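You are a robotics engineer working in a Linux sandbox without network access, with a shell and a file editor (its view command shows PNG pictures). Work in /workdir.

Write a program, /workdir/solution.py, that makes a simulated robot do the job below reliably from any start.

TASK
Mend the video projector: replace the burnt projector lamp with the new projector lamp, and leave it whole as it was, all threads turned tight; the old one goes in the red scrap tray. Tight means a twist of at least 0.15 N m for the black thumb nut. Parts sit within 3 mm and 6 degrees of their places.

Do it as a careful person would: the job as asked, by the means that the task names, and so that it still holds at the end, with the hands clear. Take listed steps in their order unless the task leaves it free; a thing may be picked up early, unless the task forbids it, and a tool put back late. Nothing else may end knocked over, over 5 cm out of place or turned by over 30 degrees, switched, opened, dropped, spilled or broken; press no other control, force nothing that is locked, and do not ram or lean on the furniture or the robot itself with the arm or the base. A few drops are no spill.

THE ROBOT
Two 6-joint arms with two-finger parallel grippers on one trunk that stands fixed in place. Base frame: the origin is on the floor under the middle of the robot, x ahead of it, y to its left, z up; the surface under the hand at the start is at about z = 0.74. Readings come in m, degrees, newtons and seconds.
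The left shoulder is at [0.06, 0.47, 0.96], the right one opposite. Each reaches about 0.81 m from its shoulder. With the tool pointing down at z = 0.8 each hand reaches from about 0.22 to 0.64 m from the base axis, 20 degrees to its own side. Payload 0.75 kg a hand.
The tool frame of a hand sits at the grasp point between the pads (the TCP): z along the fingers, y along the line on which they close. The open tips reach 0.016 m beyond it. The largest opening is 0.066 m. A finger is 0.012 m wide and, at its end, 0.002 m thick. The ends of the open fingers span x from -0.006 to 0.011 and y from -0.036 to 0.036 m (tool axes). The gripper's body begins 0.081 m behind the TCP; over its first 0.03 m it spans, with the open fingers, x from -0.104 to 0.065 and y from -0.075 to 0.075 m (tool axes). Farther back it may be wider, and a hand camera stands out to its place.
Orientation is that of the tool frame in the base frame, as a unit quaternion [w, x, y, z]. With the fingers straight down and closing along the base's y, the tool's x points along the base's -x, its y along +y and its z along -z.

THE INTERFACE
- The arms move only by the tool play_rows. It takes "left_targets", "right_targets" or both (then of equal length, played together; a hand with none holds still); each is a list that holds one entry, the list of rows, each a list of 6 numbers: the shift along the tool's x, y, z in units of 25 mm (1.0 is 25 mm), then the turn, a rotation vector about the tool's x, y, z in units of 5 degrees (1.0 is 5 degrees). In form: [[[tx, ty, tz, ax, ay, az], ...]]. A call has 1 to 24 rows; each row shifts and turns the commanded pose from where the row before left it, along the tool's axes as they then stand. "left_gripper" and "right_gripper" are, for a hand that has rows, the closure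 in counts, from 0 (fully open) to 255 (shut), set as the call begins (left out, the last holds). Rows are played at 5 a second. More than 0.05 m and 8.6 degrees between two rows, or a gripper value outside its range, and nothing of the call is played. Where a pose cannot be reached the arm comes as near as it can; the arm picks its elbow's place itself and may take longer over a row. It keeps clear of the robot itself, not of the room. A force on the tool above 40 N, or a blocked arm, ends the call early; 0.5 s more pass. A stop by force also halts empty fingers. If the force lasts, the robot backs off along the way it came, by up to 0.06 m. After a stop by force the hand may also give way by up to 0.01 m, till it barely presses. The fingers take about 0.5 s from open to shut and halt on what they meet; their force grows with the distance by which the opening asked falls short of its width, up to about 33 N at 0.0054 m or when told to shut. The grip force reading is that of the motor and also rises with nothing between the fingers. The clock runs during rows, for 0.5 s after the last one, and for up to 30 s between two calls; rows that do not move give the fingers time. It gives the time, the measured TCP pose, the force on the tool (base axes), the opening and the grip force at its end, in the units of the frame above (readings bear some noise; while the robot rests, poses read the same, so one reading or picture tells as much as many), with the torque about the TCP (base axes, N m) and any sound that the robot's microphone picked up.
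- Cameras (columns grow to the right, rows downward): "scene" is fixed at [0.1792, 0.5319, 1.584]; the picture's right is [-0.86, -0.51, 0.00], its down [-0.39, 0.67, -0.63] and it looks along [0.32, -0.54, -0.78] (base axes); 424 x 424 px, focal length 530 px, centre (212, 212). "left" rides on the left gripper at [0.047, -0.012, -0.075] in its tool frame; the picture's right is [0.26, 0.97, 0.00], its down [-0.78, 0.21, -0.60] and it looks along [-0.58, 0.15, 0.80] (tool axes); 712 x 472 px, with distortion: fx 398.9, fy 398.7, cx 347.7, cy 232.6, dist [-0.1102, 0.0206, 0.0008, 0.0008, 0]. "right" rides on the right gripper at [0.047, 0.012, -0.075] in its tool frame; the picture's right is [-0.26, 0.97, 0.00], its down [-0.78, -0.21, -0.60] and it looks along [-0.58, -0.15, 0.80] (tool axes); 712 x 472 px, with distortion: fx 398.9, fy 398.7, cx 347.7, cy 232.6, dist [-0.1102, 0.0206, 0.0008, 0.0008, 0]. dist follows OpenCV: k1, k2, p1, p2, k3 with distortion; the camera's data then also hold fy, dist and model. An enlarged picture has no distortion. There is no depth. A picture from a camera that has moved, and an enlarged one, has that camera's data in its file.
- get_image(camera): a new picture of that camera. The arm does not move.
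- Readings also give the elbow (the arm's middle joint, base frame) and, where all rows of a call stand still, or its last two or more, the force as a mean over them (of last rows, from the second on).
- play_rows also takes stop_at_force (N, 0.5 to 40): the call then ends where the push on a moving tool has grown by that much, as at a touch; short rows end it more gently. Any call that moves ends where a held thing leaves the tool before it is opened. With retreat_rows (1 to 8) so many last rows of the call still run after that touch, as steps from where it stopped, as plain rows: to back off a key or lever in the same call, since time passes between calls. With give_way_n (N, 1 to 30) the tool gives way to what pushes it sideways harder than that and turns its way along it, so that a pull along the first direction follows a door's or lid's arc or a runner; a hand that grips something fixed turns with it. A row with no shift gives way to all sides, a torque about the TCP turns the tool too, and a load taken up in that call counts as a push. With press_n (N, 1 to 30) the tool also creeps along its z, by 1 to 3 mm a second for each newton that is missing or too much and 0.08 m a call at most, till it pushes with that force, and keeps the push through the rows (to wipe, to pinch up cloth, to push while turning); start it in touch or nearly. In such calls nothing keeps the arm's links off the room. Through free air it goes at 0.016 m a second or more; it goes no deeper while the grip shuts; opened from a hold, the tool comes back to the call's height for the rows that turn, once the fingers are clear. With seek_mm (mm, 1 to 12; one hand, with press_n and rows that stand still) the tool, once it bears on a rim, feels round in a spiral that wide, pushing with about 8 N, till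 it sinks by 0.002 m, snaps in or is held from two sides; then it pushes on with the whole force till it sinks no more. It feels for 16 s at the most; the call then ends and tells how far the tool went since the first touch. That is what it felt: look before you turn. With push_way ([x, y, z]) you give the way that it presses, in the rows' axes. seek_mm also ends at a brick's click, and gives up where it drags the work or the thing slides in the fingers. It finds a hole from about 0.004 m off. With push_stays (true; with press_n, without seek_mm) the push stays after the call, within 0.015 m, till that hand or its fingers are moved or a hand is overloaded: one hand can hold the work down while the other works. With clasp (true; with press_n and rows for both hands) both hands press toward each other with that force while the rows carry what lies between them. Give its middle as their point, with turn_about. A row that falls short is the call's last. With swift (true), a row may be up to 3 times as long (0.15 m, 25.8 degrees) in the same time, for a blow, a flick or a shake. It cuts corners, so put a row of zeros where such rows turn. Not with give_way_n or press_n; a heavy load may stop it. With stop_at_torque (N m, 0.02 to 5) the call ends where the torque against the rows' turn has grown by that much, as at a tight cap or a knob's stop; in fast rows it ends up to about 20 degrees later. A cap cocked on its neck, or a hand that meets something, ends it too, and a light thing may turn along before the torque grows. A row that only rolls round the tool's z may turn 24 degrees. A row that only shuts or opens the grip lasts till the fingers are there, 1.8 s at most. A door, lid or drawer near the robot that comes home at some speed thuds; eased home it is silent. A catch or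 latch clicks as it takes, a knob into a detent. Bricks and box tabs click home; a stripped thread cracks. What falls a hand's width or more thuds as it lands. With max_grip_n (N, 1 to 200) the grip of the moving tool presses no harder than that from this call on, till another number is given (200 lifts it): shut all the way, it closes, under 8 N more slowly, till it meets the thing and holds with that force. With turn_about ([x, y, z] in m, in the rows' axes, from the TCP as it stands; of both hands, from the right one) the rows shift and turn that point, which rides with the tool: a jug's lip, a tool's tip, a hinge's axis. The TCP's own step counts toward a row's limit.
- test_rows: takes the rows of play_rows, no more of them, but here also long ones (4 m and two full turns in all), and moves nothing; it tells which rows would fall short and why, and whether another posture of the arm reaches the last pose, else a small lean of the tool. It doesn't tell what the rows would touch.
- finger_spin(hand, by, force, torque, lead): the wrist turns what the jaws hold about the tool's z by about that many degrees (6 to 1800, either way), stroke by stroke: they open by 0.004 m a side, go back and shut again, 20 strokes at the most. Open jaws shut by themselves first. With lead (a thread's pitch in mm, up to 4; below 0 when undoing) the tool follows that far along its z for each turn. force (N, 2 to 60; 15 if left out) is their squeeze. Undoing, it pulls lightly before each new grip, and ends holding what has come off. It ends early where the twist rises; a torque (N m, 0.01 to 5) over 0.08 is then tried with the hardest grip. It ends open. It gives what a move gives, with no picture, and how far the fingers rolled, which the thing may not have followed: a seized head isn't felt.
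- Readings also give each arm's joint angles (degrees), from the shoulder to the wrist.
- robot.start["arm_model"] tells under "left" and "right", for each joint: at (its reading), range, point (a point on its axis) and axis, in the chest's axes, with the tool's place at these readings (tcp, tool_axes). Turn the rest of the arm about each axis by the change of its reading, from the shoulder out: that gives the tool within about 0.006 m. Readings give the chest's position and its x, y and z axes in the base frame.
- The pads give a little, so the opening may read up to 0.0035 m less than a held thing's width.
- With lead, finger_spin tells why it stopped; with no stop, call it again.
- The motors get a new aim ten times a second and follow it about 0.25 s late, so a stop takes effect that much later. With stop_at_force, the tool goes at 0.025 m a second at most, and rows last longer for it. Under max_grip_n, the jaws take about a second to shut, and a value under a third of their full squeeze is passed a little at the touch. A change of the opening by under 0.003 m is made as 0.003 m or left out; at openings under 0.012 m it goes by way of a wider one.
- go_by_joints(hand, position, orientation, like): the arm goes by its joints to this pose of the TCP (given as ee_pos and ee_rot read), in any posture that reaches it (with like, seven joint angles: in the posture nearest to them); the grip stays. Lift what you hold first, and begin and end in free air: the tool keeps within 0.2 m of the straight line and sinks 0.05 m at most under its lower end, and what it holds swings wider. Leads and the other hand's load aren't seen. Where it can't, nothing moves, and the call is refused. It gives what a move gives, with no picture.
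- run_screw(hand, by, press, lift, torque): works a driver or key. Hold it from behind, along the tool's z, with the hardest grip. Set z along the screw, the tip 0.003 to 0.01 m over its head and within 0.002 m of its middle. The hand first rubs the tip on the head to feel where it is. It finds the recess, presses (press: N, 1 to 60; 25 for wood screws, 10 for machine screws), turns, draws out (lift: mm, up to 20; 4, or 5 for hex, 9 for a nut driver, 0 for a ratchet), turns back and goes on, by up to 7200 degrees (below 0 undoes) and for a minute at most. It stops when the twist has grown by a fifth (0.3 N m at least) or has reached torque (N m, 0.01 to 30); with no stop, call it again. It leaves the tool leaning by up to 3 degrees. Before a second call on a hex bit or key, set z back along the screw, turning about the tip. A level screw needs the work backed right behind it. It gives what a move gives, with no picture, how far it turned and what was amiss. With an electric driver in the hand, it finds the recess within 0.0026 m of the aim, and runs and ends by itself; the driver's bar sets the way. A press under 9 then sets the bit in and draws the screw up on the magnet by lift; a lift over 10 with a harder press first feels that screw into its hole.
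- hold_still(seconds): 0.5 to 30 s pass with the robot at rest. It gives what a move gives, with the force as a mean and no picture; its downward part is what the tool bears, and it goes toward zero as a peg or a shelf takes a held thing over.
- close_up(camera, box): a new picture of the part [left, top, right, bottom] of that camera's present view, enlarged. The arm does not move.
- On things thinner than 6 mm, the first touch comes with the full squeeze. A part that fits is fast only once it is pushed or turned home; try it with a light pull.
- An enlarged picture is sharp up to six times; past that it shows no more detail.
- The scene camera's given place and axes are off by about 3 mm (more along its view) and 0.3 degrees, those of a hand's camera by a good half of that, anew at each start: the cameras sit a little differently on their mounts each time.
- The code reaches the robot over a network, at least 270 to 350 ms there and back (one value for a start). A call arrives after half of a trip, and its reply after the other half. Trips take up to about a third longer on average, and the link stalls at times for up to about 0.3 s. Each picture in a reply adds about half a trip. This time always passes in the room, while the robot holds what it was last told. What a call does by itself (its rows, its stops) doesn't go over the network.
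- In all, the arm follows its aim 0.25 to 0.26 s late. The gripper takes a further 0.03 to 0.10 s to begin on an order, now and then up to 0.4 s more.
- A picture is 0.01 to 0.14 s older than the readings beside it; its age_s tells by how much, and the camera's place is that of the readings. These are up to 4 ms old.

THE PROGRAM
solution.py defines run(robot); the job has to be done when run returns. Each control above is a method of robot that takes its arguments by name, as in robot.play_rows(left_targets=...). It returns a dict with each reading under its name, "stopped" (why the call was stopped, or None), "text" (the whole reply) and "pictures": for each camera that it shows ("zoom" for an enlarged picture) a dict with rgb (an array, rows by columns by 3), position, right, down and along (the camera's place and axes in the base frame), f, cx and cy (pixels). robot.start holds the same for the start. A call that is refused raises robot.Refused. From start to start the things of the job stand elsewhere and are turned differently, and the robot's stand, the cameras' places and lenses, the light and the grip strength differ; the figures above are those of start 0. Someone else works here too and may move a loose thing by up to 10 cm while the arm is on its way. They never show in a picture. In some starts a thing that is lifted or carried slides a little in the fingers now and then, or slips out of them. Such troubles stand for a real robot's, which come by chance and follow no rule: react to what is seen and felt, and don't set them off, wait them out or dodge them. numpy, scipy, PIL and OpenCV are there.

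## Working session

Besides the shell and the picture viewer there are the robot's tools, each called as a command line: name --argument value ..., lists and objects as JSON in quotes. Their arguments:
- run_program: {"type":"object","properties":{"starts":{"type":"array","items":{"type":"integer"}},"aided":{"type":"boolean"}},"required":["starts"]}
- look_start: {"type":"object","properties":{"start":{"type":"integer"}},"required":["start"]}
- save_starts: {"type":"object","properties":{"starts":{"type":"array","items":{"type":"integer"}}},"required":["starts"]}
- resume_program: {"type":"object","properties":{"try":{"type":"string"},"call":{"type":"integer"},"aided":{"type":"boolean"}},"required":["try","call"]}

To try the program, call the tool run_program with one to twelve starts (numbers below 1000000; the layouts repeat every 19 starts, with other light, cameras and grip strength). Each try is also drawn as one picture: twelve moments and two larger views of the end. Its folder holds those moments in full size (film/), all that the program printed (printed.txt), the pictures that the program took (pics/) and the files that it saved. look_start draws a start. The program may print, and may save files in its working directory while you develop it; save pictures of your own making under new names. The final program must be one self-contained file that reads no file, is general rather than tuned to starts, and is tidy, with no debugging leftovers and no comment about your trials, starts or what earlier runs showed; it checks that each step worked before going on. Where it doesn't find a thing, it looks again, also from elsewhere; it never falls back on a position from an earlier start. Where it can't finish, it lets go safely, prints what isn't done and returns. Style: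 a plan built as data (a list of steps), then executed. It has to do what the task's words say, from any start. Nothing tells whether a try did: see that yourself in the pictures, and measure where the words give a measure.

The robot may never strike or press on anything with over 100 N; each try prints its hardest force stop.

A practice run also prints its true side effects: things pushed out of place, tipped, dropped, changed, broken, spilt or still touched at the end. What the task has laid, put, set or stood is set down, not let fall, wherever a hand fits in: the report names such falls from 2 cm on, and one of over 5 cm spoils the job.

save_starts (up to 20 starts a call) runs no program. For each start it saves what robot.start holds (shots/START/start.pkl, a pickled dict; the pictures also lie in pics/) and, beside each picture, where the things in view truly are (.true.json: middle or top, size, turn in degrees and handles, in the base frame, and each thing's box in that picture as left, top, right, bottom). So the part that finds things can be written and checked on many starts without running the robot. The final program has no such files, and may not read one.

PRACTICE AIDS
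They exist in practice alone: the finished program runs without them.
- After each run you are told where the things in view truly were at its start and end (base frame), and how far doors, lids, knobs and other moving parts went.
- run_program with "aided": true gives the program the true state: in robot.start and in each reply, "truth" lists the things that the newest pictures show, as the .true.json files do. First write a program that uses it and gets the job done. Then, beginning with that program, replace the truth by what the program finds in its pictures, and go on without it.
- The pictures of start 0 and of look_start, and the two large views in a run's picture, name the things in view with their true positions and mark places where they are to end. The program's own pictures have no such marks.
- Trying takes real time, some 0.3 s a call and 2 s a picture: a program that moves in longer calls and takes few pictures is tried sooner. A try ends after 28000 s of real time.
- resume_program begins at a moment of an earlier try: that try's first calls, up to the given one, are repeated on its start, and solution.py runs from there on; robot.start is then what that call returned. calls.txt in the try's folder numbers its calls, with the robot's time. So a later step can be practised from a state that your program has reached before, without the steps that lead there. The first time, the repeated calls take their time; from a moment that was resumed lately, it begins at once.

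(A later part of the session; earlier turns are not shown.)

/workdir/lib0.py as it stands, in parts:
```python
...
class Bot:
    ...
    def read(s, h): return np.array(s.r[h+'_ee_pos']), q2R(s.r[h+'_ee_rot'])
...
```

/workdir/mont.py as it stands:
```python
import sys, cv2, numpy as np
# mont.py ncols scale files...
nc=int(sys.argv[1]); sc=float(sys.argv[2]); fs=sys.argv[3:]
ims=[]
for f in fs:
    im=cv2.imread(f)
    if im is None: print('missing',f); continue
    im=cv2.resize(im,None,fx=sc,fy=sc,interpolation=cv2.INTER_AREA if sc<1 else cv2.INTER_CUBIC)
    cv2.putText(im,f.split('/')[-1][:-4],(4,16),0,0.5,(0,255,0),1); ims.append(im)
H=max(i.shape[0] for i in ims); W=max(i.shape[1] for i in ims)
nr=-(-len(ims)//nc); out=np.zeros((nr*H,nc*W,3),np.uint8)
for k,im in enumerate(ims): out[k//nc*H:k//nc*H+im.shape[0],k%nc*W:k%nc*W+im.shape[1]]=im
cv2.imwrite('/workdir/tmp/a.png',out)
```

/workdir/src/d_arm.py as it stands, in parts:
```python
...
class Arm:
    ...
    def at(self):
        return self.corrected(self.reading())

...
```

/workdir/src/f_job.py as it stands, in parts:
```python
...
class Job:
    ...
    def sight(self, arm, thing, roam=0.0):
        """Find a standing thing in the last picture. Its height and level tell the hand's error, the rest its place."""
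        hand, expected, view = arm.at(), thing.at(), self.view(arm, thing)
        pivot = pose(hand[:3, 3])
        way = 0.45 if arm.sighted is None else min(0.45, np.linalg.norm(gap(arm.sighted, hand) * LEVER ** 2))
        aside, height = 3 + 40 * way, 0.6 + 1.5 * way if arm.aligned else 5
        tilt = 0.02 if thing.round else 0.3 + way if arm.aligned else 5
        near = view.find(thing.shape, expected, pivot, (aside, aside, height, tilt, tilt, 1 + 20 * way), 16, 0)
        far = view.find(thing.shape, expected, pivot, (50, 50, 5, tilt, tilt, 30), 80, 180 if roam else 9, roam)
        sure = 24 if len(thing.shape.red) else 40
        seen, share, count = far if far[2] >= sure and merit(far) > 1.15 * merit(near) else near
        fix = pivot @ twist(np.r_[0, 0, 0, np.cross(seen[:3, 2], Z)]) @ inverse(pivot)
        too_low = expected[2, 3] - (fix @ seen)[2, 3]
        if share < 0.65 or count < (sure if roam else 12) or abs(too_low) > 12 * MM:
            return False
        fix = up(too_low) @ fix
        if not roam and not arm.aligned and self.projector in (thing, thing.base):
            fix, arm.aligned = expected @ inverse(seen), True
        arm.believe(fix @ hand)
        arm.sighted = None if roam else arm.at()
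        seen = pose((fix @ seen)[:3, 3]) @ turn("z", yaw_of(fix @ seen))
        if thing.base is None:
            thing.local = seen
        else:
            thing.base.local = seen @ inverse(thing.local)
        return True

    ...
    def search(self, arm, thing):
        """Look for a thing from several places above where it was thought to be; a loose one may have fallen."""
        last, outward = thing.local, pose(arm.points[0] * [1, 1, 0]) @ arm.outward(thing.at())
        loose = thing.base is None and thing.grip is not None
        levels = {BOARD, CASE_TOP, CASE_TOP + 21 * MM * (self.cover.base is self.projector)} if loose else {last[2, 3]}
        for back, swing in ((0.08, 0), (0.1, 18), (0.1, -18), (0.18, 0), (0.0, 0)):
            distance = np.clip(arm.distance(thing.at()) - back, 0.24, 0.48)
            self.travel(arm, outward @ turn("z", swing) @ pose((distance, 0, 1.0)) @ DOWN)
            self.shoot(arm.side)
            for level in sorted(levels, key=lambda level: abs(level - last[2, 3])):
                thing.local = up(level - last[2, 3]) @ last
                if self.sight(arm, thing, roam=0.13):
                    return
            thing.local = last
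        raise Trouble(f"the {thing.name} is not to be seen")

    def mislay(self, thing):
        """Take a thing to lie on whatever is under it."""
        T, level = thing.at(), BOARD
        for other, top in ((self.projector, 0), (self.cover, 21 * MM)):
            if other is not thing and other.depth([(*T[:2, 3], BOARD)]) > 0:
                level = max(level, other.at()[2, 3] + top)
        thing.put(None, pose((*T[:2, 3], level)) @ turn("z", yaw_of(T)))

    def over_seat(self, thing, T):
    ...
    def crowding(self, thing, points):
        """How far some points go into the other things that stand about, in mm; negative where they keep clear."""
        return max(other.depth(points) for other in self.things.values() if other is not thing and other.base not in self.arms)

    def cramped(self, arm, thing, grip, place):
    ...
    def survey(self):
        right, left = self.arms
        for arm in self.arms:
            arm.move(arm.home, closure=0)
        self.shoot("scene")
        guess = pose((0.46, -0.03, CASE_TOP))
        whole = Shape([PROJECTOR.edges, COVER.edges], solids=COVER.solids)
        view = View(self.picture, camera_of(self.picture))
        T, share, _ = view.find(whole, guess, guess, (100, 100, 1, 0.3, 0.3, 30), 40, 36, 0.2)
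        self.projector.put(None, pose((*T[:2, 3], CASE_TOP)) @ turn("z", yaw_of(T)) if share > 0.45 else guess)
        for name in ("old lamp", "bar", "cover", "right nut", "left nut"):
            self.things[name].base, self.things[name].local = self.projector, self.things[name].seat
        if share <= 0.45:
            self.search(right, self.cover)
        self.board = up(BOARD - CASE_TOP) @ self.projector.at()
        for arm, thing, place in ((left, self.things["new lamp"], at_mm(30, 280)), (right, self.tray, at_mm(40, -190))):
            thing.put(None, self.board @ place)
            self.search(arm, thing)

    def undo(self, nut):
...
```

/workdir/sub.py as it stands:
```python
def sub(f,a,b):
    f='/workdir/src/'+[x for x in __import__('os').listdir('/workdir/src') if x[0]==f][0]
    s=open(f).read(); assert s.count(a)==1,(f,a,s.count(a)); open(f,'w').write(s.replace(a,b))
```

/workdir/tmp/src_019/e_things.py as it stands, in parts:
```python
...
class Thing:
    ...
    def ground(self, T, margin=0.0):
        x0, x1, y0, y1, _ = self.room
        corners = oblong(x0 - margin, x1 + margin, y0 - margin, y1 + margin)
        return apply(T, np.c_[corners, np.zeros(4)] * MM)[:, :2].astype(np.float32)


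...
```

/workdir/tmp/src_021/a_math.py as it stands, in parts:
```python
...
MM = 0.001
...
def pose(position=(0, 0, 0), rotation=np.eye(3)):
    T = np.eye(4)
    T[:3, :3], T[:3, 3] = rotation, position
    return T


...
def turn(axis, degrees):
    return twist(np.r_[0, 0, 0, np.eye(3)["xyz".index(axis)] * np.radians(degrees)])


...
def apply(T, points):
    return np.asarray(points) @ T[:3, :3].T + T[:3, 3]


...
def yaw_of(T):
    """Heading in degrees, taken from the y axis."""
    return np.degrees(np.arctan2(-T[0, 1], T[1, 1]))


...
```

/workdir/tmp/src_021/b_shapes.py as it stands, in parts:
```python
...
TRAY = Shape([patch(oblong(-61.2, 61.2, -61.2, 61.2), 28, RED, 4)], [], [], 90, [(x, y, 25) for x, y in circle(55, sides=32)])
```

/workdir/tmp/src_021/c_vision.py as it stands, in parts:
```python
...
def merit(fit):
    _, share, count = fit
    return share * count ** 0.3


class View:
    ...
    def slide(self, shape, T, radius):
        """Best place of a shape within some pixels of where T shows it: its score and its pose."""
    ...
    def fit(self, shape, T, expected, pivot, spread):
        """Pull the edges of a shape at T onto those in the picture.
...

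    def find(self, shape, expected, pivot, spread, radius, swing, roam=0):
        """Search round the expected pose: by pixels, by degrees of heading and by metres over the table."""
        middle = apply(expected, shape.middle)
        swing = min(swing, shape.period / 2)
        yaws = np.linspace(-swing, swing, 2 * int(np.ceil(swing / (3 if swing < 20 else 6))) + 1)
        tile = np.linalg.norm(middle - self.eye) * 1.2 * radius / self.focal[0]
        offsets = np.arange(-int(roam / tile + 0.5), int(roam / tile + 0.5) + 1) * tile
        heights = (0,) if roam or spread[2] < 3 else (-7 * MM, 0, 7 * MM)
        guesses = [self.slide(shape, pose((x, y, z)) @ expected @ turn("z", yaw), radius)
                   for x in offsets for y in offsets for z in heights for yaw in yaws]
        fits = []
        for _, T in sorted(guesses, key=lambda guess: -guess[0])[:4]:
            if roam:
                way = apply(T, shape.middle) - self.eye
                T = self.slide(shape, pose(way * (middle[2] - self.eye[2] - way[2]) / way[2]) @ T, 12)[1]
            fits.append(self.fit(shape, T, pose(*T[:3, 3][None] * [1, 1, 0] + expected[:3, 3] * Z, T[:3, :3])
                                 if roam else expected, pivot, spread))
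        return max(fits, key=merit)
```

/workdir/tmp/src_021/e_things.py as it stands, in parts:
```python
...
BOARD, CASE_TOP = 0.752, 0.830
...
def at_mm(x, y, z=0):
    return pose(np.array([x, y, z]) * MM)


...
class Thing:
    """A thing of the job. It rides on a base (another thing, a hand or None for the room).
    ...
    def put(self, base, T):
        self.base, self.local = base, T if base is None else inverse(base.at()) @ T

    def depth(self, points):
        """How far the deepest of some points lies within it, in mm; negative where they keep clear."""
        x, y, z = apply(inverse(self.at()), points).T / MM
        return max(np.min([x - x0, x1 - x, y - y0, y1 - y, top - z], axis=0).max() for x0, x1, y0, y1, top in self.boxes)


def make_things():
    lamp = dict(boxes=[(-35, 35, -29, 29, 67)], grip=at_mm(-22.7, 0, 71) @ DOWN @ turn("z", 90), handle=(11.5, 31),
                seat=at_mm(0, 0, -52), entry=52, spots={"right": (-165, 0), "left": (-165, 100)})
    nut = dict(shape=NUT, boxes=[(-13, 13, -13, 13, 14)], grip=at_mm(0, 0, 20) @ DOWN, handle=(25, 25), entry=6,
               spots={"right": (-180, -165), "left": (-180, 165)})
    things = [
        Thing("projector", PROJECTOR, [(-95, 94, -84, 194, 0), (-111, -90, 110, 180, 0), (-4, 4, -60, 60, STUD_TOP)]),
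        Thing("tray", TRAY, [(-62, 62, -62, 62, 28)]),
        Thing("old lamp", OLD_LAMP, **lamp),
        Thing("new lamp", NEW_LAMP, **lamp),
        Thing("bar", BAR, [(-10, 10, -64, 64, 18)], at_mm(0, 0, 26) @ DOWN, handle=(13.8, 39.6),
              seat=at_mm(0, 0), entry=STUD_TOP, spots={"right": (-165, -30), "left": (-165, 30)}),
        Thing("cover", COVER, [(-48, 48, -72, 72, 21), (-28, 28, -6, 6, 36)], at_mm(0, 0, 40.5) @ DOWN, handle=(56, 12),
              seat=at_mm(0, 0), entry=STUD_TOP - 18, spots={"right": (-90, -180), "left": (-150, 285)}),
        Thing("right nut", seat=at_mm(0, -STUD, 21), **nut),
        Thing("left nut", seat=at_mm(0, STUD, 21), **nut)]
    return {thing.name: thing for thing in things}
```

```bash
cd /workdir && cat > tmp/e13.py <<'E'
from sub import sub
s=open('src/c_vision.py').read()
a=s.index('    def find(')
s=s[:a]+'''    def find(self, shape, expected, pivot, spread, radius, swing, roam=0, allowed=lambda T: True):
        """Search round the expected pose: by pixels, by degrees of heading and by metres over the table."""
        middle = apply(expected, shape.middle)
        swing = min(swing, shape.period / 2)
        yaws = np.linspace(-swing, swing, 2 * int(np.ceil(swing / (3 if swing < 20 else 6))) + 1)
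        tile = np.linalg.norm(middle - self.eye) * 1.2 * radius / self.focal[0]
        offsets = np.arange(-int(roam / tile + 0.5), int(roam / tile + 0.5) + 1) * tile
        heights = (0,) if roam or spread[2] < 3 else (-7 * MM, 0, 7 * MM)
        guesses = [self.slide(shape, pose((x, y, z)) @ expected @ turn("z", yaw), radius)
                   for x in offsets for y in offsets for z in heights for yaw in yaws]
        fits = []
        for _, T in sorted(guesses, key=lambda guess: -guess[0]):
            way = apply(T, shape.middle) - self.eye
            level = pose(way * (middle[2] - self.eye[2] - way[2]) / way[2]) @ T
            if len(fits) < 4 and allowed(level):
                start = self.slide(shape, level, 12)[1] if roam else T
                fits.append(self.fit(shape, start, level if roam else expected, pivot, spread))
        return max(fits, key=merit, default=(expected, 0, 0))
'''
open('src/c_vision.py','w').write(s)
sub('f','''80, 180 if roam else 9, roam)
        sure = 24 if len(thing.shape.red) else 40
        seen, share, count = far if far[2] >= sure and merit(far) > 1.15 * merit(near) else near
''','''80, 180 if roam else 9, roam,
                        lambda T: thing.grip is None or thing.base is not None or self.may_lie(thing, T))
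        sure = 2.4 if len(thing.shape.red) else 3
        seen, share, count = best = far if merit(far) > max(sure, 1.15 * merit(near)) else near
''')
sub('f',"if share < 0.65 or count < (sure if roam else 12) or abs(too_low) > 12 * MM:","if share < 0.6 or count < 12 or abs(too_low) > 12 * MM or roam and merit(best) < sure:")
sub('f','''    def mislay(self, thing):
        """Take a thing to lie on whatever is under it."""
        T, level = thing.at(), BOARD
        for other, top in ((self.projector, 0), (self.cover, 21 * MM)):
            if other is not thing and other.depth([(*T[:2, 3], BOARD)]) > 0:
                level = max(level, other.at()[2, 3] + top)
        thing.put(None, pose((*T[:2, 3], level)) @ turn("z", yaw_of(T)))
''','''    def ground(self, thing, T):
        """The height of what would bear a thing at some place."""
        return max([BOARD] + [other.top() for other in (self.projector, self.cover, self.tray)
                              if other is not thing and other.depth([(*T[:2, 3], 0)]) > 0])

    def may_lie(self, thing, T):
        return abs(T[2, 3] - self.ground(thing, T)) < 10 * MM and self.crowding(thing, [T[:3, 3] + Z * 8 * MM]) < 0

    def mislay(self, thing):
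        """Take a thing to lie on whatever is under it."""
        T = thing.at()
        thing.put(None, pose((*T[:2, 3], self.ground(thing, T))) @ turn("z", yaw_of(T)))
''')
sub('f',"levels = {BOARD, CASE_TOP, CASE_TOP + 21 * MM * (self.cover.base is self.projector)} if loose else {last[2, 3]}","levels = {BOARD, CASE_TOP, self.cover.top()} if loose else {last[2, 3]}")
sub('f','''return max(other.depth(points) for other in self.things.values() if other is not thing and other.base not in self.arms)''',
'''return max(other.depth(points) for other in self.things.values()
                   if other is not thing and other.local is not None and other.base not in self.arms)''')
sub('e','''    def depth(self, points):''','''    def top(self):
        return self.at()[2, 3] + self.boxes[0][4] * MM

    def depth(self, points):''')
sub('e','''Thing("tray", TRAY, [(-62, 62, -62, 62, 28)]),''','''Thing("tray", TRAY, [(-62, 62, -62, 62, 4), (-62, -56, -62, 62, 28), (56, 62, -62, 62, 28),
                             (-62, 62, -62, -56, 28), (-62, 62, 56, 62, 28)]),''')
sub('f','''        for arm, thing, place in ((left, self.things["new lamp"], at_mm(30, 280)), (right, self.tray, at_mm(40, -190))):
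            thing.put(None, self.board @ place)
            self.search(arm, thing)
''','''        lamp = self.things["new lamp"]
        lamp.local, self.tray.local = self.board @ at_mm(30, 280), self.board @ at_mm(40, -190)
        self.search(left, lamp)
        self.search(right, self.tray)
''')
E
PYTHONPATH=. python3 tmp/e13.py; grep -h "v00[2-5] sight . \(new lamp\|tray\).*OK" runs/021*/log.txt | cut -c1-120; python3 mont.py 3 0.66 runs/021_start104/v00[234].jpg runs/021_start114/v00[234].jpg
```

```text
  19.6 v003 sight l new lamp 0.18/25 0.98/171 OK err [0.0 0.0 1.7][-5.2 -0.9  0.0] moved [-55.5  37.8] 75.9
  27.8 v004 sight r tray 0.86/98 0.87/99 OK err [ 0.0  0.0 -5.0][-0.8  2.0  0.0] moved [-6.2  9.9] 2.3
  12.2 v002 sight l new lamp 0.13/29 0.92/198 OK err [0.0 0.0 4.7][ 3.3 -0.1  0.0] moved [64.8 28.7] -17.4
  20.7 v003 sight r tray 0.85/105 0.85/105 OK err [ 0.0  0.0 -4.8][-0.9 -1.2  0.0] moved [ 13.1 -12.2] -1.1
  11.0 v002 sight l new lamp 0.07/15 0.90/180 OK err [0.0 0.0 0.8][0.3 0.5 0.0] moved [-37.2 -36.1] 78.3
  19.9 v003 sight r tray 0.85/106 0.85/106 OK err [ 0.0  0.0 -4.1][ 1.5 -2.0 -0.0] moved [  4.5 -10.7] -1.3
  31.0 v004 sight l new lamp 0.10/8 0.97/208 OK err [0.0 0.0 2.0][ 3.8  2.0 -0.0] moved [-66.0  29.1] 70.7
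  40.3 v005 sight r tray 0.87/108 0.87/108 OK err [ 0.0  0.0 -3.5][ 3.4  1.3 -0.0] moved [3.9 0.9] -0.7
  31.3 v004 sight l new lamp 0.22/16 0.95/184 OK err [0.0 0.0 2.0][-1.7 -0.6  0.0] moved [-32.7  25.1] 171.0
  40.0 v005 sight r tray 0.86/107 0.85/106 OK err [ 0.0  0.0 -4.2][2.5 1.0 0.0] moved [ 8.8 -0.9] -0.6
  11.2 v002 sight l new lamp 0.07/16 1.00/215 OK err [0.0 0.0 2.0][-3.4 -0.2 -0.0] moved [79.3 28.6] 97.1
  19.3 v003 sight r tray 0.87/108 0.87/108 OK err [ 0.0  0.0 -4.1][2.4 0.4 0.0] moved [-0.2  1.9] 0.9
  11.2 v002 sight l new lamp 0.18/38 0.96/206 OK err [0.0 0.0 1.5][-0.0  0.7 -0.0] moved [-9.8 -9.0] -68.2
  20.0 v003 sight r tray 0.85/106 0.85/106 OK err [ 0.0  0.0 -4.2][ 1.6 -0.5 -0.0] moved [ 8.5 -0.2] 2.2
  10.5 v002 sight l new lamp 0.08/18 1.00/203 OK err [0.0 0.0 0.5][ 0.6 -0.9 -0.0] moved [-54.3  -7.6] -144.5
  18.9 v003 sight r tray 0.86/107 0.86/107 OK err [ 0.0  0.0 -4.0][ 4.6 -0.8  0.0] moved [10.2 -2.9] 0.1
  12.1 v002 sight l new lamp 0.15/32 0.94/202 OK err [0.0 0.0 2.7][-6.1  0.4 -0.0] moved [-28.5   6.0] 110.1
  21.0 v003 sight r tray 0.85/105 0.85/105 OK err [ 0.0  0.0 -5.1][-0.2 -0.6 -0.0] moved [-5.7  1.5] 3.5
  32.4 v004 sight l new lamp 0.18/16 0.97/198 OK err [0.0 0.0 1.0][ 3.8  1.8 -0.0] moved [-42.6  30.9] 156.3
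  41.7 v005 sight r tray 0.85/106 0.86/107 OK err [ 0.0  0.0 -4.4][ 1.1 -2.2  0.0] moved [ 3.7 -1.4] 1.4
  10.8 v002 sight l new lamp 0.18/38 0.97/208 OK err [0.0 0.0 0.6][ 3.4  0.4 -0.0] moved [-11.7   1.0] 41.7
  18.5 v003 sight r tray 0.87/101 0.87/101 OK err [ 0.0  0.0 -5.5][-1.4  1.2  0.0] moved [ 9.2 -6.5] -6.1
  10.9 v002 sight l new lamp 0.24/51 0.91/196 OK err [ 0.0  0.0 -0.2][ 3.2  0.1 -0.0] moved [-26.6   6.7] 78.5
  19.3 v003 sight r tray 0.84/97 0.84/97 OK err [ 0.0  0.0 -4.8][-2.1  0.8  0.0] moved [0.7 1.8] 2.2
```

View /workdir/tmp/a.png

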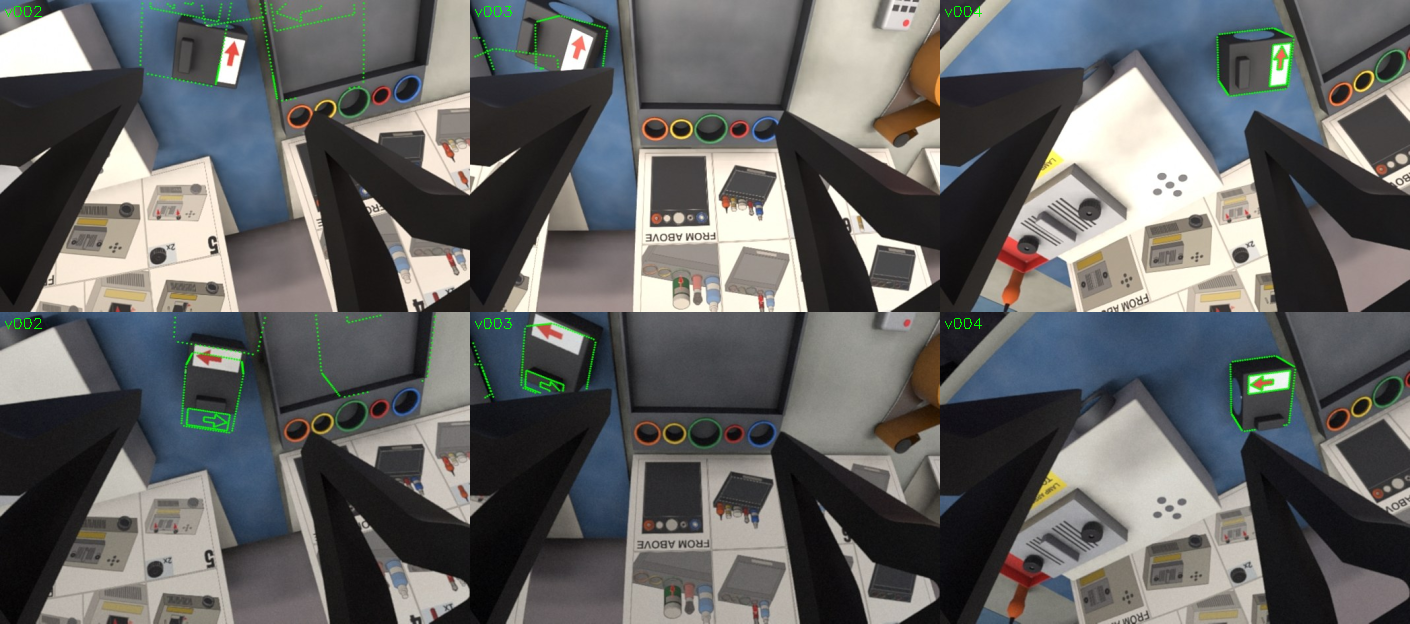

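```bash
cd /workdir && ls && wc -l src/*.py && cat src/a_math.py src/b_shapes.py
```

```text
arm0.py
build.py
bundle.py
cal.py
ckblob.py
dv.py
dv2.py
dv3.py
dv4.py
e1.py
e2.py
e3.py
e4.py
fake.py
fb.py
kin0.py
lib0.py
mont.py
pics
runs
shots
sk3.py
solution.py
src
start0
stats.py
sub.py
t1.py
t2.py
tmp
vis0.py
   76 src/a_math.py
  123 src/b_shapes.py
  167 src/c_vision.py
  263 src/d_arm.py
   83 src/e_things.py
  501 src/f_job.py
   10 src/g_run.py
   89 src/z_dev.py
 1312 total
from itertools import product

import cv2
import numpy as np
from scipy.spatial import ConvexHull
from scipy.spatial.transform import Rotation

MM = 0.001
DOWN = np.diag([-1.0, 1.0, -1.0, 1.0])


class Trouble(Exception):
    """A step did not work out."""


# ---------------------------------------------------------------- poses

def pose(position=(0, 0, 0), rotation=np.eye(3)):
    T = np.eye(4)
    T[:3, :3], T[:3, 3] = rotation, position
    return T


def twist(vector):
    """Pose from a shift and a rotation vector."""
    vector = np.asarray(vector, float)
    return pose(vector[:3], cv2.Rodrigues(vector[3:])[0])


def untwist(T):
    return np.r_[T[:3, 3], Rotation.from_matrix(T[:3, :3]).as_rotvec()]


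def turn(axis, degrees):
    return twist(np.r_[0, 0, 0, np.eye(3)["xyz".index(axis)] * np.radians(degrees)])


def up(height):
    return pose((0, 0, height))


def inverse(T):
    return pose(-T[:3, :3].T @ T[:3, 3], T[:3, :3].T)


def apply(T, points):
    return np.asarray(points) @ T[:3, :3].T + T[:3, 3]


def unit(v):
    return v / (np.linalg.norm(v, axis=-1, keepdims=True) + 1e-12)


def yaw_of(T):
    """Heading in degrees, taken from the y axis."""
    return np.degrees(np.arctan2(-T[0, 1], T[1, 1]))


def tilt_of(T):
    return np.degrees(np.arccos(np.clip(abs(T[2, 2]), 0, 1)))


def nearest_rotation(columns):
    u, _, vt = np.linalg.svd(np.array(columns, float).T)
    return u @ vt


def gap(A, B):
    """Shift and rotation vector, in base axes, that lead from pose A to pose B."""
    return np.r_[B[:3, 3] - A[:3, 3], Rotation.from_matrix(B[:3, :3] @ A[:3, :3].T).as_rotvec()]


def nudged(T, vector):
    """T shifted and turned about its own origin, in base axes."""
    return pose(T[:3, 3] + vector[:3], twist(vector)[:3, :3] @ T[:3, :3])



# ---------------------------------------------------------------- shapes (in mm, origin under the middle)

DARK, LIGHT, RED, YELLOW, EITHER = range(5)
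CUES = np.float32([[-1, -1, -1], [1, 1, 1], [2, -1, -1], [1, 1, -2], [1, 1, 1]]) / 3
Z = np.array([0.0, 0.0, 1.0])


def oblong(x0, x1, y0, y1):
    return [(x0, y0), (x1, y0), (x1, y1), (x0, y1)]


def circle(radius, x=0, y=0, sides=16):
    return [(x + radius * np.cos(a), y + radius * np.sin(a)) for a in np.arange(sides) * 2 * np.pi / sides]


def edge(a, b, inward, cue, face=Z, other=-Z, spacing=3, least=1, radius=0):
    """Samples of an edge, or of the axis of a rounded one; it shows where just one of its faces is turned to the camera."""
    count = max(least, round(np.linalg.norm(b - a) / spacing))
    return [np.r_[(a + (b - a) * (i + 0.5) / count) * MM, unit(b - a), inward, face, other, cue, radius * MM]
            for i in range(count)]


def walls(corners, z):
    """Ends and outward normal of each side of a counterclockwise polygon."""
    points = np.array([(x, y, z) for x, y in corners], float)
    return [(a, b, unit(np.cross(b - a, Z))) for a, b in zip(points, np.roll(points, -1, 0))]


def patch(corners, z, cue, spacing=3, least=1):
    """Outline of a level patch that stands out from its surroundings by the cue."""
    return [sample for a, b, out in walls(corners, z) for sample in edge(a, b, -out, cue, Z, -Z, spacing, least)]


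def prism(corners, bottom, top, cue, radius=0, spacing=3):
    """Silhouette of an upright prism; that of an oblong may have its edges rounded by a radius."""
    corners = corners - radius * np.sign(corners - np.mean(corners, 0))
    sides, rise, samples = walls(corners, bottom + radius), Z * (top - bottom - 2 * radius), []
    for (a, b, out), (_, _, before) in zip(sides, sides[-1:] + sides):
        for start, end, other in ((a, b, -Z), (a + rise, b + rise, Z), (a, a + rise, before)):
            samples += edge(start, end, -out - other, cue, out, other, spacing, 1, radius)
    return samples


def hull(points):
    return ConvexHull(np.array(points) * MM).equations


def block(corners, bottom, top):
    """A solid that hides edges, slightly shrunk so that it spares its own."""
    return hull([(x, y, z) for x, y in corners for z in (bottom, top)]) + [0, 0, 0, 0.3 * MM]


def fingers(opening):
    """The fingers and their bases as solids."""
    finger = [(8, 0, 17), (8, 3.5, 17), (-3, 0, 20), (-3, 3.5, 20), (15, 0, -20), (16, 19, -20),
              (22, 0, -45), (22, 32, -45), (-23, 0, -42), (-23, 32, -42)]
    base = [(x, y, z) for x, z in circle(20, 3, -45, 12) + [(-30, -75), (25, -75)] for y in (8, 55)]
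    return [hull([(x, side * (y + opening / MM / 2 - 1), z) for x, y, z in part])
            for part in (finger, base) for side in (-1, 1)]


def underside(opening):
    """Points of the hand that touch first on its way down: fingers, their bases, camera and body."""
    half = opening / MM / 2
    layers = [(17, -6, 11, half + 4), (0, -12, 14, half + 12), (-25, -22, 24, half + 42), (-62, 30, 80, 35), (-81, -104, 65, 75)]
    return np.array([(x, y, z) for z, x0, x1, y1 in layers for x in np.linspace(x0, x1, int((x1 - x0) / 10) + 2)
                     for y in np.linspace(-y1, y1, int(y1 / 5) + 2)]) * MM


class Shape:
    """Edges to look for (outlines, and marks that look the same against any background), solids that hide edges,
    the turn in degrees after which it looks the same, and points of it that are red."""

    def __init__(self, outlines, marks=(), solids=(), period=360, red=()):
        self.edges, self.solids, self.period = np.vstack([*outlines, *marks]), solids, period
        self.middle, self.red = self.edges[:, :3].mean(0), np.reshape(red, (-1, 3)) * MM
        self.marks = Shape(marks, (), solids, period) if marks else self


def jaws(opening, camera_side):
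    """The fingers' silhouettes as their camera sees them; it sits nearer to one of them."""
    near = [(14.83, 16.59, -16.54), (8.21, 0.48, 18.22), (-1.35, -0.07, 16.13), (-25.85, 6.72, -49.88)]
    far = [(16.09, 18.66, -22.28), (8.49, 0.03, 16.99), (-1.5, -0.29, 16.28), (-22.22, 5.65, -40.28)]
    outlines = []
    for side, corners in ((camera_side, near), (-camera_side, far)):
        corners = (np.array(corners) + (0, opening / MM / 2, 0)) * (1, side, 1)
        outlines += [edge(a, b, unit(corners.mean(0) - (a + b) / 2), DARK, spacing=2) for a, b in zip(corners, corners[1:])]
    return Shape(outlines)


STUD, STUD_TOP = 56, 33
STUDS = [circle(3, 0, y) for y in (-STUD, STUD)]
BUTTONS = [circle(6.2, 48.2 + x, 140.2 + y) for x, y in ((0, 0), (18, 0), (-18, 0), (0, 19), (0, -19))]
SLOTS = [oblong(-30, 30, y - 1.5, y + 1.5) for y in (-36, -29, -22, -15, 15, 22, 29, 36)]
LID, STRIP, STRIP_GRIP = oblong(-47.8, 47.8, -71.9, 71.9), oblong(-7.9, 7.9, -63.8, 63.8), oblong(-6.75, 6.75, -19.7, 19.7)
ARROW_HEAD = [(24.9, 7.4), (30.1, 7.4), (22.1, 21.2), (14.1, 7.4), (19.2, 7.4)]
LAMP_BODY = oblong(-35.1, 35.1, -29.1, 29.1)
LAMP_SOLIDS = [block(oblong(-34, 34, -28, 28), 1, 51), block(oblong(-28.5, -17, -15.5, 15.5), 52, 67)]

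PROJECTOR = Shape(
    [prism(oblong(-95.2, 95.2, -85.4, 195.3), -74, 0, LIGHT, 3.7, 6), *(prism(stud, 0, 31.7, EITHER) for stud in STUDS)],
    [patch(oblong(-39.8, 39.6, -33.55, 33.55), -0.9, DARK, 2), patch([(-31, 36.9), (-13, 36.9), (-22, 51.3)], 0, RED, 2),
     patch(oblong(-86.8, -56.9, -64.9, 64.9), 0, YELLOW), *(patch(button, 0, DARK) for button in BUTTONS)],
    [block(oblong(-92, 92, -82, 192), -70, -5)])
COVER = Shape(
    [patch(LID, 20.8, EITHER)],
    [*(patch(slot, 21, DARK, 6, 3) for slot in SLOTS), *(patch(circle(3.95, 0, y), 20.7, EITHER) for y in (-STUD, STUD))],
    [block(LID, 0, 20.8), block(oblong(-28, 28, -6, 6), 21, 36)], 180)
BAR = Shape(
    [prism(STRIP, 0, 8.6, YELLOW), patch(STRIP_GRIP, 17, EITHER), *(patch(circle(3.7, 0, y), 8.6, EITHER) for y in (-STUD, STUD))],
    [], [block(STRIP, 0, 8.6), block(STRIP_GRIP, 8.6, 17)], 180)
NUT = Shape([prism(circle(12.75, sides=72), 5.7, 13.6, DARK)], [], [block(circle(12), 6, 13)], 0)
NEW_LAMP = Shape(
    [prism(LAMP_BODY, 0, 52.2, DARK, 1.5)],
    [patch(oblong(12, 32.2, -23.1, 23.1), 52.5, LIGHT, 2), patch([(19.2, -4.6), (24.9, -4.6)] + ARROW_HEAD, 52.5, RED, 2)],
    LAMP_SOLIDS)
OLD_LAMP = Shape(
    [prism(LAMP_BODY, 0, 52.2, EITHER, 1.5)],
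    [patch(circle(9, 22.5, -12.9), 52.5, DARK), patch([(19.2, 2.1), (24.9, 2.1)] + ARROW_HEAD, 52.5, RED, 2)],
    LAMP_SOLIDS)
TRAY = Shape([patch(oblong(-61.2, 61.2, -61.2, 61.2), 28, RED, 4)], [], [], 90, [(x, y, 25) for x, y in circle(55, sides=32)])
```

```bash
cd /workdir && cat src/c_vision.py
```

```text
# ---------------------------------------------------------------- pictures

def sample(image, pixels):
    pixels = pixels.astype(np.float32)
    return cv2.remap(image, pixels[..., 0], pixels[..., 1], cv2.INTER_LINEAR, borderMode=cv2.BORDER_REPLICATE)


def hides(planes, eye, points):
    """Which points a convex solid hides from the eye."""
    rate = (points - eye) @ planes[:, :3].T + 1e-12
    reach = -(planes[:, :3] @ eye + planes[:, 3]) / rate
    enters, leaves = np.where(rate < 0, reach, -np.inf).max(1), np.where(rate > 0, reach, np.inf).min(1)
    return (enters < leaves) & (enters < 1) & (leaves > 0)


def camera_of(picture):
    return pose(picture["position"], nearest_rotation([picture["right"], picture["down"], picture["along"]]))


def merit(fit):
    _, share, count = fit
    return share * count ** 0.3


class View:
    """A picture with its camera. Solids, given with their poses, hide what is looked for."""

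    def __init__(self, picture, camera):
        self.image = cv2.GaussianBlur(picture["rgb"].astype(np.float32), (0, 0), 0.8) + 14
        self.size = np.array(self.image.shape[1::-1])
        self.focal = np.array([picture["f"], picture.get("fy", picture["f"])])
        self.centre = np.array([picture["cx"], picture["cy"]])
        self.dist = np.array(picture.get("dist", np.zeros(5)), float)
        self.pose, self.eye = camera, camera[:3, 3]
        self.solids, self.maps = [], {}

    def pixels(self, points):
        local = (points - self.eye) @ self.pose[:3, :3]
        x, y = np.clip(local[..., :2] / np.maximum(local[..., 2:], 1e-3), -2, 2).T
        k1, k2, p1, p2, _ = self.dist
        r = x * x + y * y
        k = 1 + k1 * r + k2 * r * r
        bent = [x * k + 2 * p1 * x * y + p2 * (r + 2 * x * x), y * k + p1 * (r + 2 * y * y) + 2 * p2 * x * y]
        return np.array(bent).T * self.focal + self.centre

    def ray(self, pixel):
        flat = cv2.undistortPoints(((pixel - self.centre) / self.focal).reshape(1, 1, 2), np.eye(3), self.dist)
        return self.pose[:3, :3] @ np.append(flat, 1)

    def shows(self, points, solids, margin=-4):
        pixels = self.pixels(points)
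        shown = ((pixels > -margin) & (pixels < self.size + margin)).all(1)
        for place, solid in solids:
            back = inverse(place)
            shown &= ~hides(solid, apply(back, self.eye), apply(back, points))
        return shown

    def lacks_red(self, shape, T):
        points = apply(T, shape.red)
        pixels = self.pixels(points)[self.shows(points, self.solids)]
        return len(pixels) < 3 or np.median(np.log(sample(self.image, pixels[None])) @ CUES[RED]) < 0.3

    def edges(self, shape, T, margin=-4):
        """The samples of a shape at T that should show: points, pixels, inward normals and cues."""
        E = shape.edges.copy()
        sight = apply(inverse(T), self.eye) - E[:, :3]
        across = unit(np.cross(E[:, 3:6], sight))
        E[:, :3] -= across * np.sign((across * E[:, 6:9]).sum(1, keepdims=True)) * E[:, 16:]
        E = E[(sight * E[:, 9:12]).sum(1) * (sight * E[:, 12:15]).sum(1) < 0]
        E = E[self.shows(apply(T, E[:, :3]), [(T, own) for own in shape.solids] + self.solids * (margin < 0), margin)]
        points = apply(T, E[:, :3])
        pixels = self.pixels(points)
        along, inward = (self.pixels(points + 1e-4 * E[:, i:i + 3] @ T[:3, :3].T) - pixels for i in (3, 6))
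        normals = unit(along[:, ::-1] * [-1, 1])
        normals *= np.where((normals * inward).sum(1) < 0, -1, 1)[:, None]
        return E[:, :3], pixels, normals, E[:, 15].astype(int)

    def evidence(self, cue, sector, stride, pad):
        """How much each pixel looks like an edge of one cue and direction."""
        if cue not in self.maps:
            level = cv2.GaussianBlur(np.log(self.image) @ CUES[cue], (0, 0), 0.5 * stride)
            self.maps[cue] = [cv2.Sobel(level, cv2.CV_32F, dx, 1 - dx)[::stride, ::stride] / 8 for dx in (1, 0)]
        if (cue, sector, pad) not in self.maps:
            gx, gy = self.maps[cue]
            strength = np.hypot(gx, gy) + 1e-6
            match = (gx * np.cos(sector * np.pi / 12) + gy * np.sin(sector * np.pi / 12)) / strength
            match = np.abs(match) if cue == EITHER else np.maximum(match, 0)
            match = (match ** 6 * strength ** 2 / (strength ** 2 + 0.025 ** 2)).astype(np.float32)
            self.maps[cue, sector, pad] = np.pad(cv2.GaussianBlur(match, (0, 0), 0.8), pad)
        return self.maps[cue, sector, pad]

    def slide(self, shape, T, radius):
        """Best place of a shape within some pixels of where T shows it: its score and its pose."""
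        stride = 2 if self.size[0] > 500 else 1
        _, pixels, normals, cues = self.edges(shape, T, radius / 2)
        if len(pixels) < 12:
            return 0, T
        pick = slice(None, None, len(pixels) // 130 + 1)
        sectors = np.round(np.arctan2(normals[:, 1], normals[:, 0]) * 12 / np.pi).astype(int) % 24
        r = int(radius / stride)
        total = np.zeros((2 * r + 1, 2 * r + 1), np.float32)
        for (u, v), cue, sector in zip(np.round(pixels[pick] / stride).astype(int) + r + 2, cues[pick], sectors[pick]):
            total += self.evidence(cue, sector, stride, 2 * r + 2)[v:v + 2 * r + 1, u:u + 2 * r + 1]
        shift = (np.array(np.unravel_index(total.argmax(), total.shape))[::-1] - r) * stride
        depth = (apply(T, shape.middle) - self.eye) @ self.pose[:3, 2]
        moved = (self.ray(pixels.mean(0) + shift) - self.ray(pixels.mean(0))) * depth
        return total.max() / len(pixels[pick]), pose(moved) @ T

    def measure(self, pixels, normals, cues, reach):
        """How far along each normal the nearest edge lies, within a reach in pixels, and whether there is one."""
        steps = np.arange(-reach - 1, reach + 1.1, 0.5)
        profile = sample(self.image, pixels[:, None] + steps[:, None] * normals[:, None])
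        slope = ((profile[:, 2:] - profile[:, :-2]) / profile.mean(1)[:, None] * CUES[cues][:, None]).sum(2)
        slope = np.where(cues[:, None] == EITHER, np.abs(slope), slope)
        crests = slope[:, 1:-1] * (slope[:, 1:-1] >= np.maximum(slope[:, :-2], slope[:, 2:]))
        peak = (crests / (1 + (steps[2:-2] / reach) ** 2)).argmax(1) + 1
        before, best, after = (slope[np.arange(len(peak)), peak + i] for i in (-1, 0, 1))
        bend = np.minimum(before - 2 * best + after, -1e-9)
        offset = steps[peak + 1] + np.clip(0.25 * (before - after) / bend, -0.5, 0.5)
        return offset, (best > 0.03) & (best >= before) & (best >= after)

    def fit(self, shape, T, expected, pivot, spread):
        """Pull the edges of a shape at T onto those in the picture.

        The pose may differ from the expected one by a spread (mm, degrees) about the pivot's axes.
        Gives the pose, and the share and the number of samples that lie on an edge.
        """
        stiffness = np.diag(1 / np.r_[np.array(spread[:3]) * MM, np.radians(spread[3:])] ** 2)
        back = inverse(pivot) @ expected
        state = untwist(inverse(pivot) @ T @ inverse(back))
        for reach in (10, 7, 5, 4, 3, 2, 2):
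            points, pixels, normals, cues = self.edges(shape, pivot @ twist(state) @ back)
            if len(points) < 12:
                return T, 0, 0
            offset, found = self.measure(pixels, normals, cues, reach)
            J = np.array([((self.pixels(apply(pivot @ twist(state + 1e-5 * axis) @ back, points)) - pixels)
                           * normals).sum(1) / 1e-5 for axis in np.eye(6)]).T
            change = np.zeros(6)
            for _ in range(6):
                weight = 0.5 * found / (1 + ((offset - J @ change) / (0.2 * reach + 0.1)) ** 2)
                change = np.linalg.solve(J.T @ (J * weight[:, None]) + stiffness, J.T @ (weight * offset) - stiffness @ state)
            state = state + change
        T = pivot @ twist(state) @ back
        allowed = np.maximum(1.2, 0.45 * MM * self.focal[0] / np.linalg.norm(apply(T, points) - self.eye, axis=1))
        good = found & (np.abs(offset - J @ change) < allowed) & (not (len(shape.red) and self.lacks_red(shape, T)))
        return T, good.mean(), good.sum()

    def find(self, shape, expected, pivot, spread, radius, swing, roam=0, allowed=lambda T: True):
        """Search round the expected pose: by pixels, by degrees of heading and by metres over the table."""
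        middle = apply(expected, shape.middle)
        swing = min(swing, shape.period / 2)
        yaws = np.linspace(-swing, swing, 2 * int(np.ceil(swing / (3 if swing < 20 else 6))) + 1)
        tile = np.linalg.norm(middle - self.eye) * 1.2 * radius / self.focal[0]
        offsets = np.arange(-int(roam / tile + 0.5), int(roam / tile + 0.5) + 1) * tile
        heights = (0,) if roam or spread[2] < 3 else (-7 * MM, 0, 7 * MM)
        guesses = [self.slide(shape, pose((x, y, z)) @ expected @ turn("z", yaw), radius)
                   for x in offsets for y in offsets for z in heights for yaw in yaws]
        fits = []
        for _, T in sorted(guesses, key=lambda guess: -guess[0]):
            way = apply(T, shape.middle) - self.eye
            level = pose(way * (middle[2] - self.eye[2] - way[2]) / way[2]) @ T
            if len(fits) < 4 and allowed(level):
                start = self.slide(shape, level, 12)[1] if roam else T
                fits.append(self.fit(shape, start, level if roam else expected, pivot, spread))
        return max(fits, key=merit, default=(expected, 0, 0))
```

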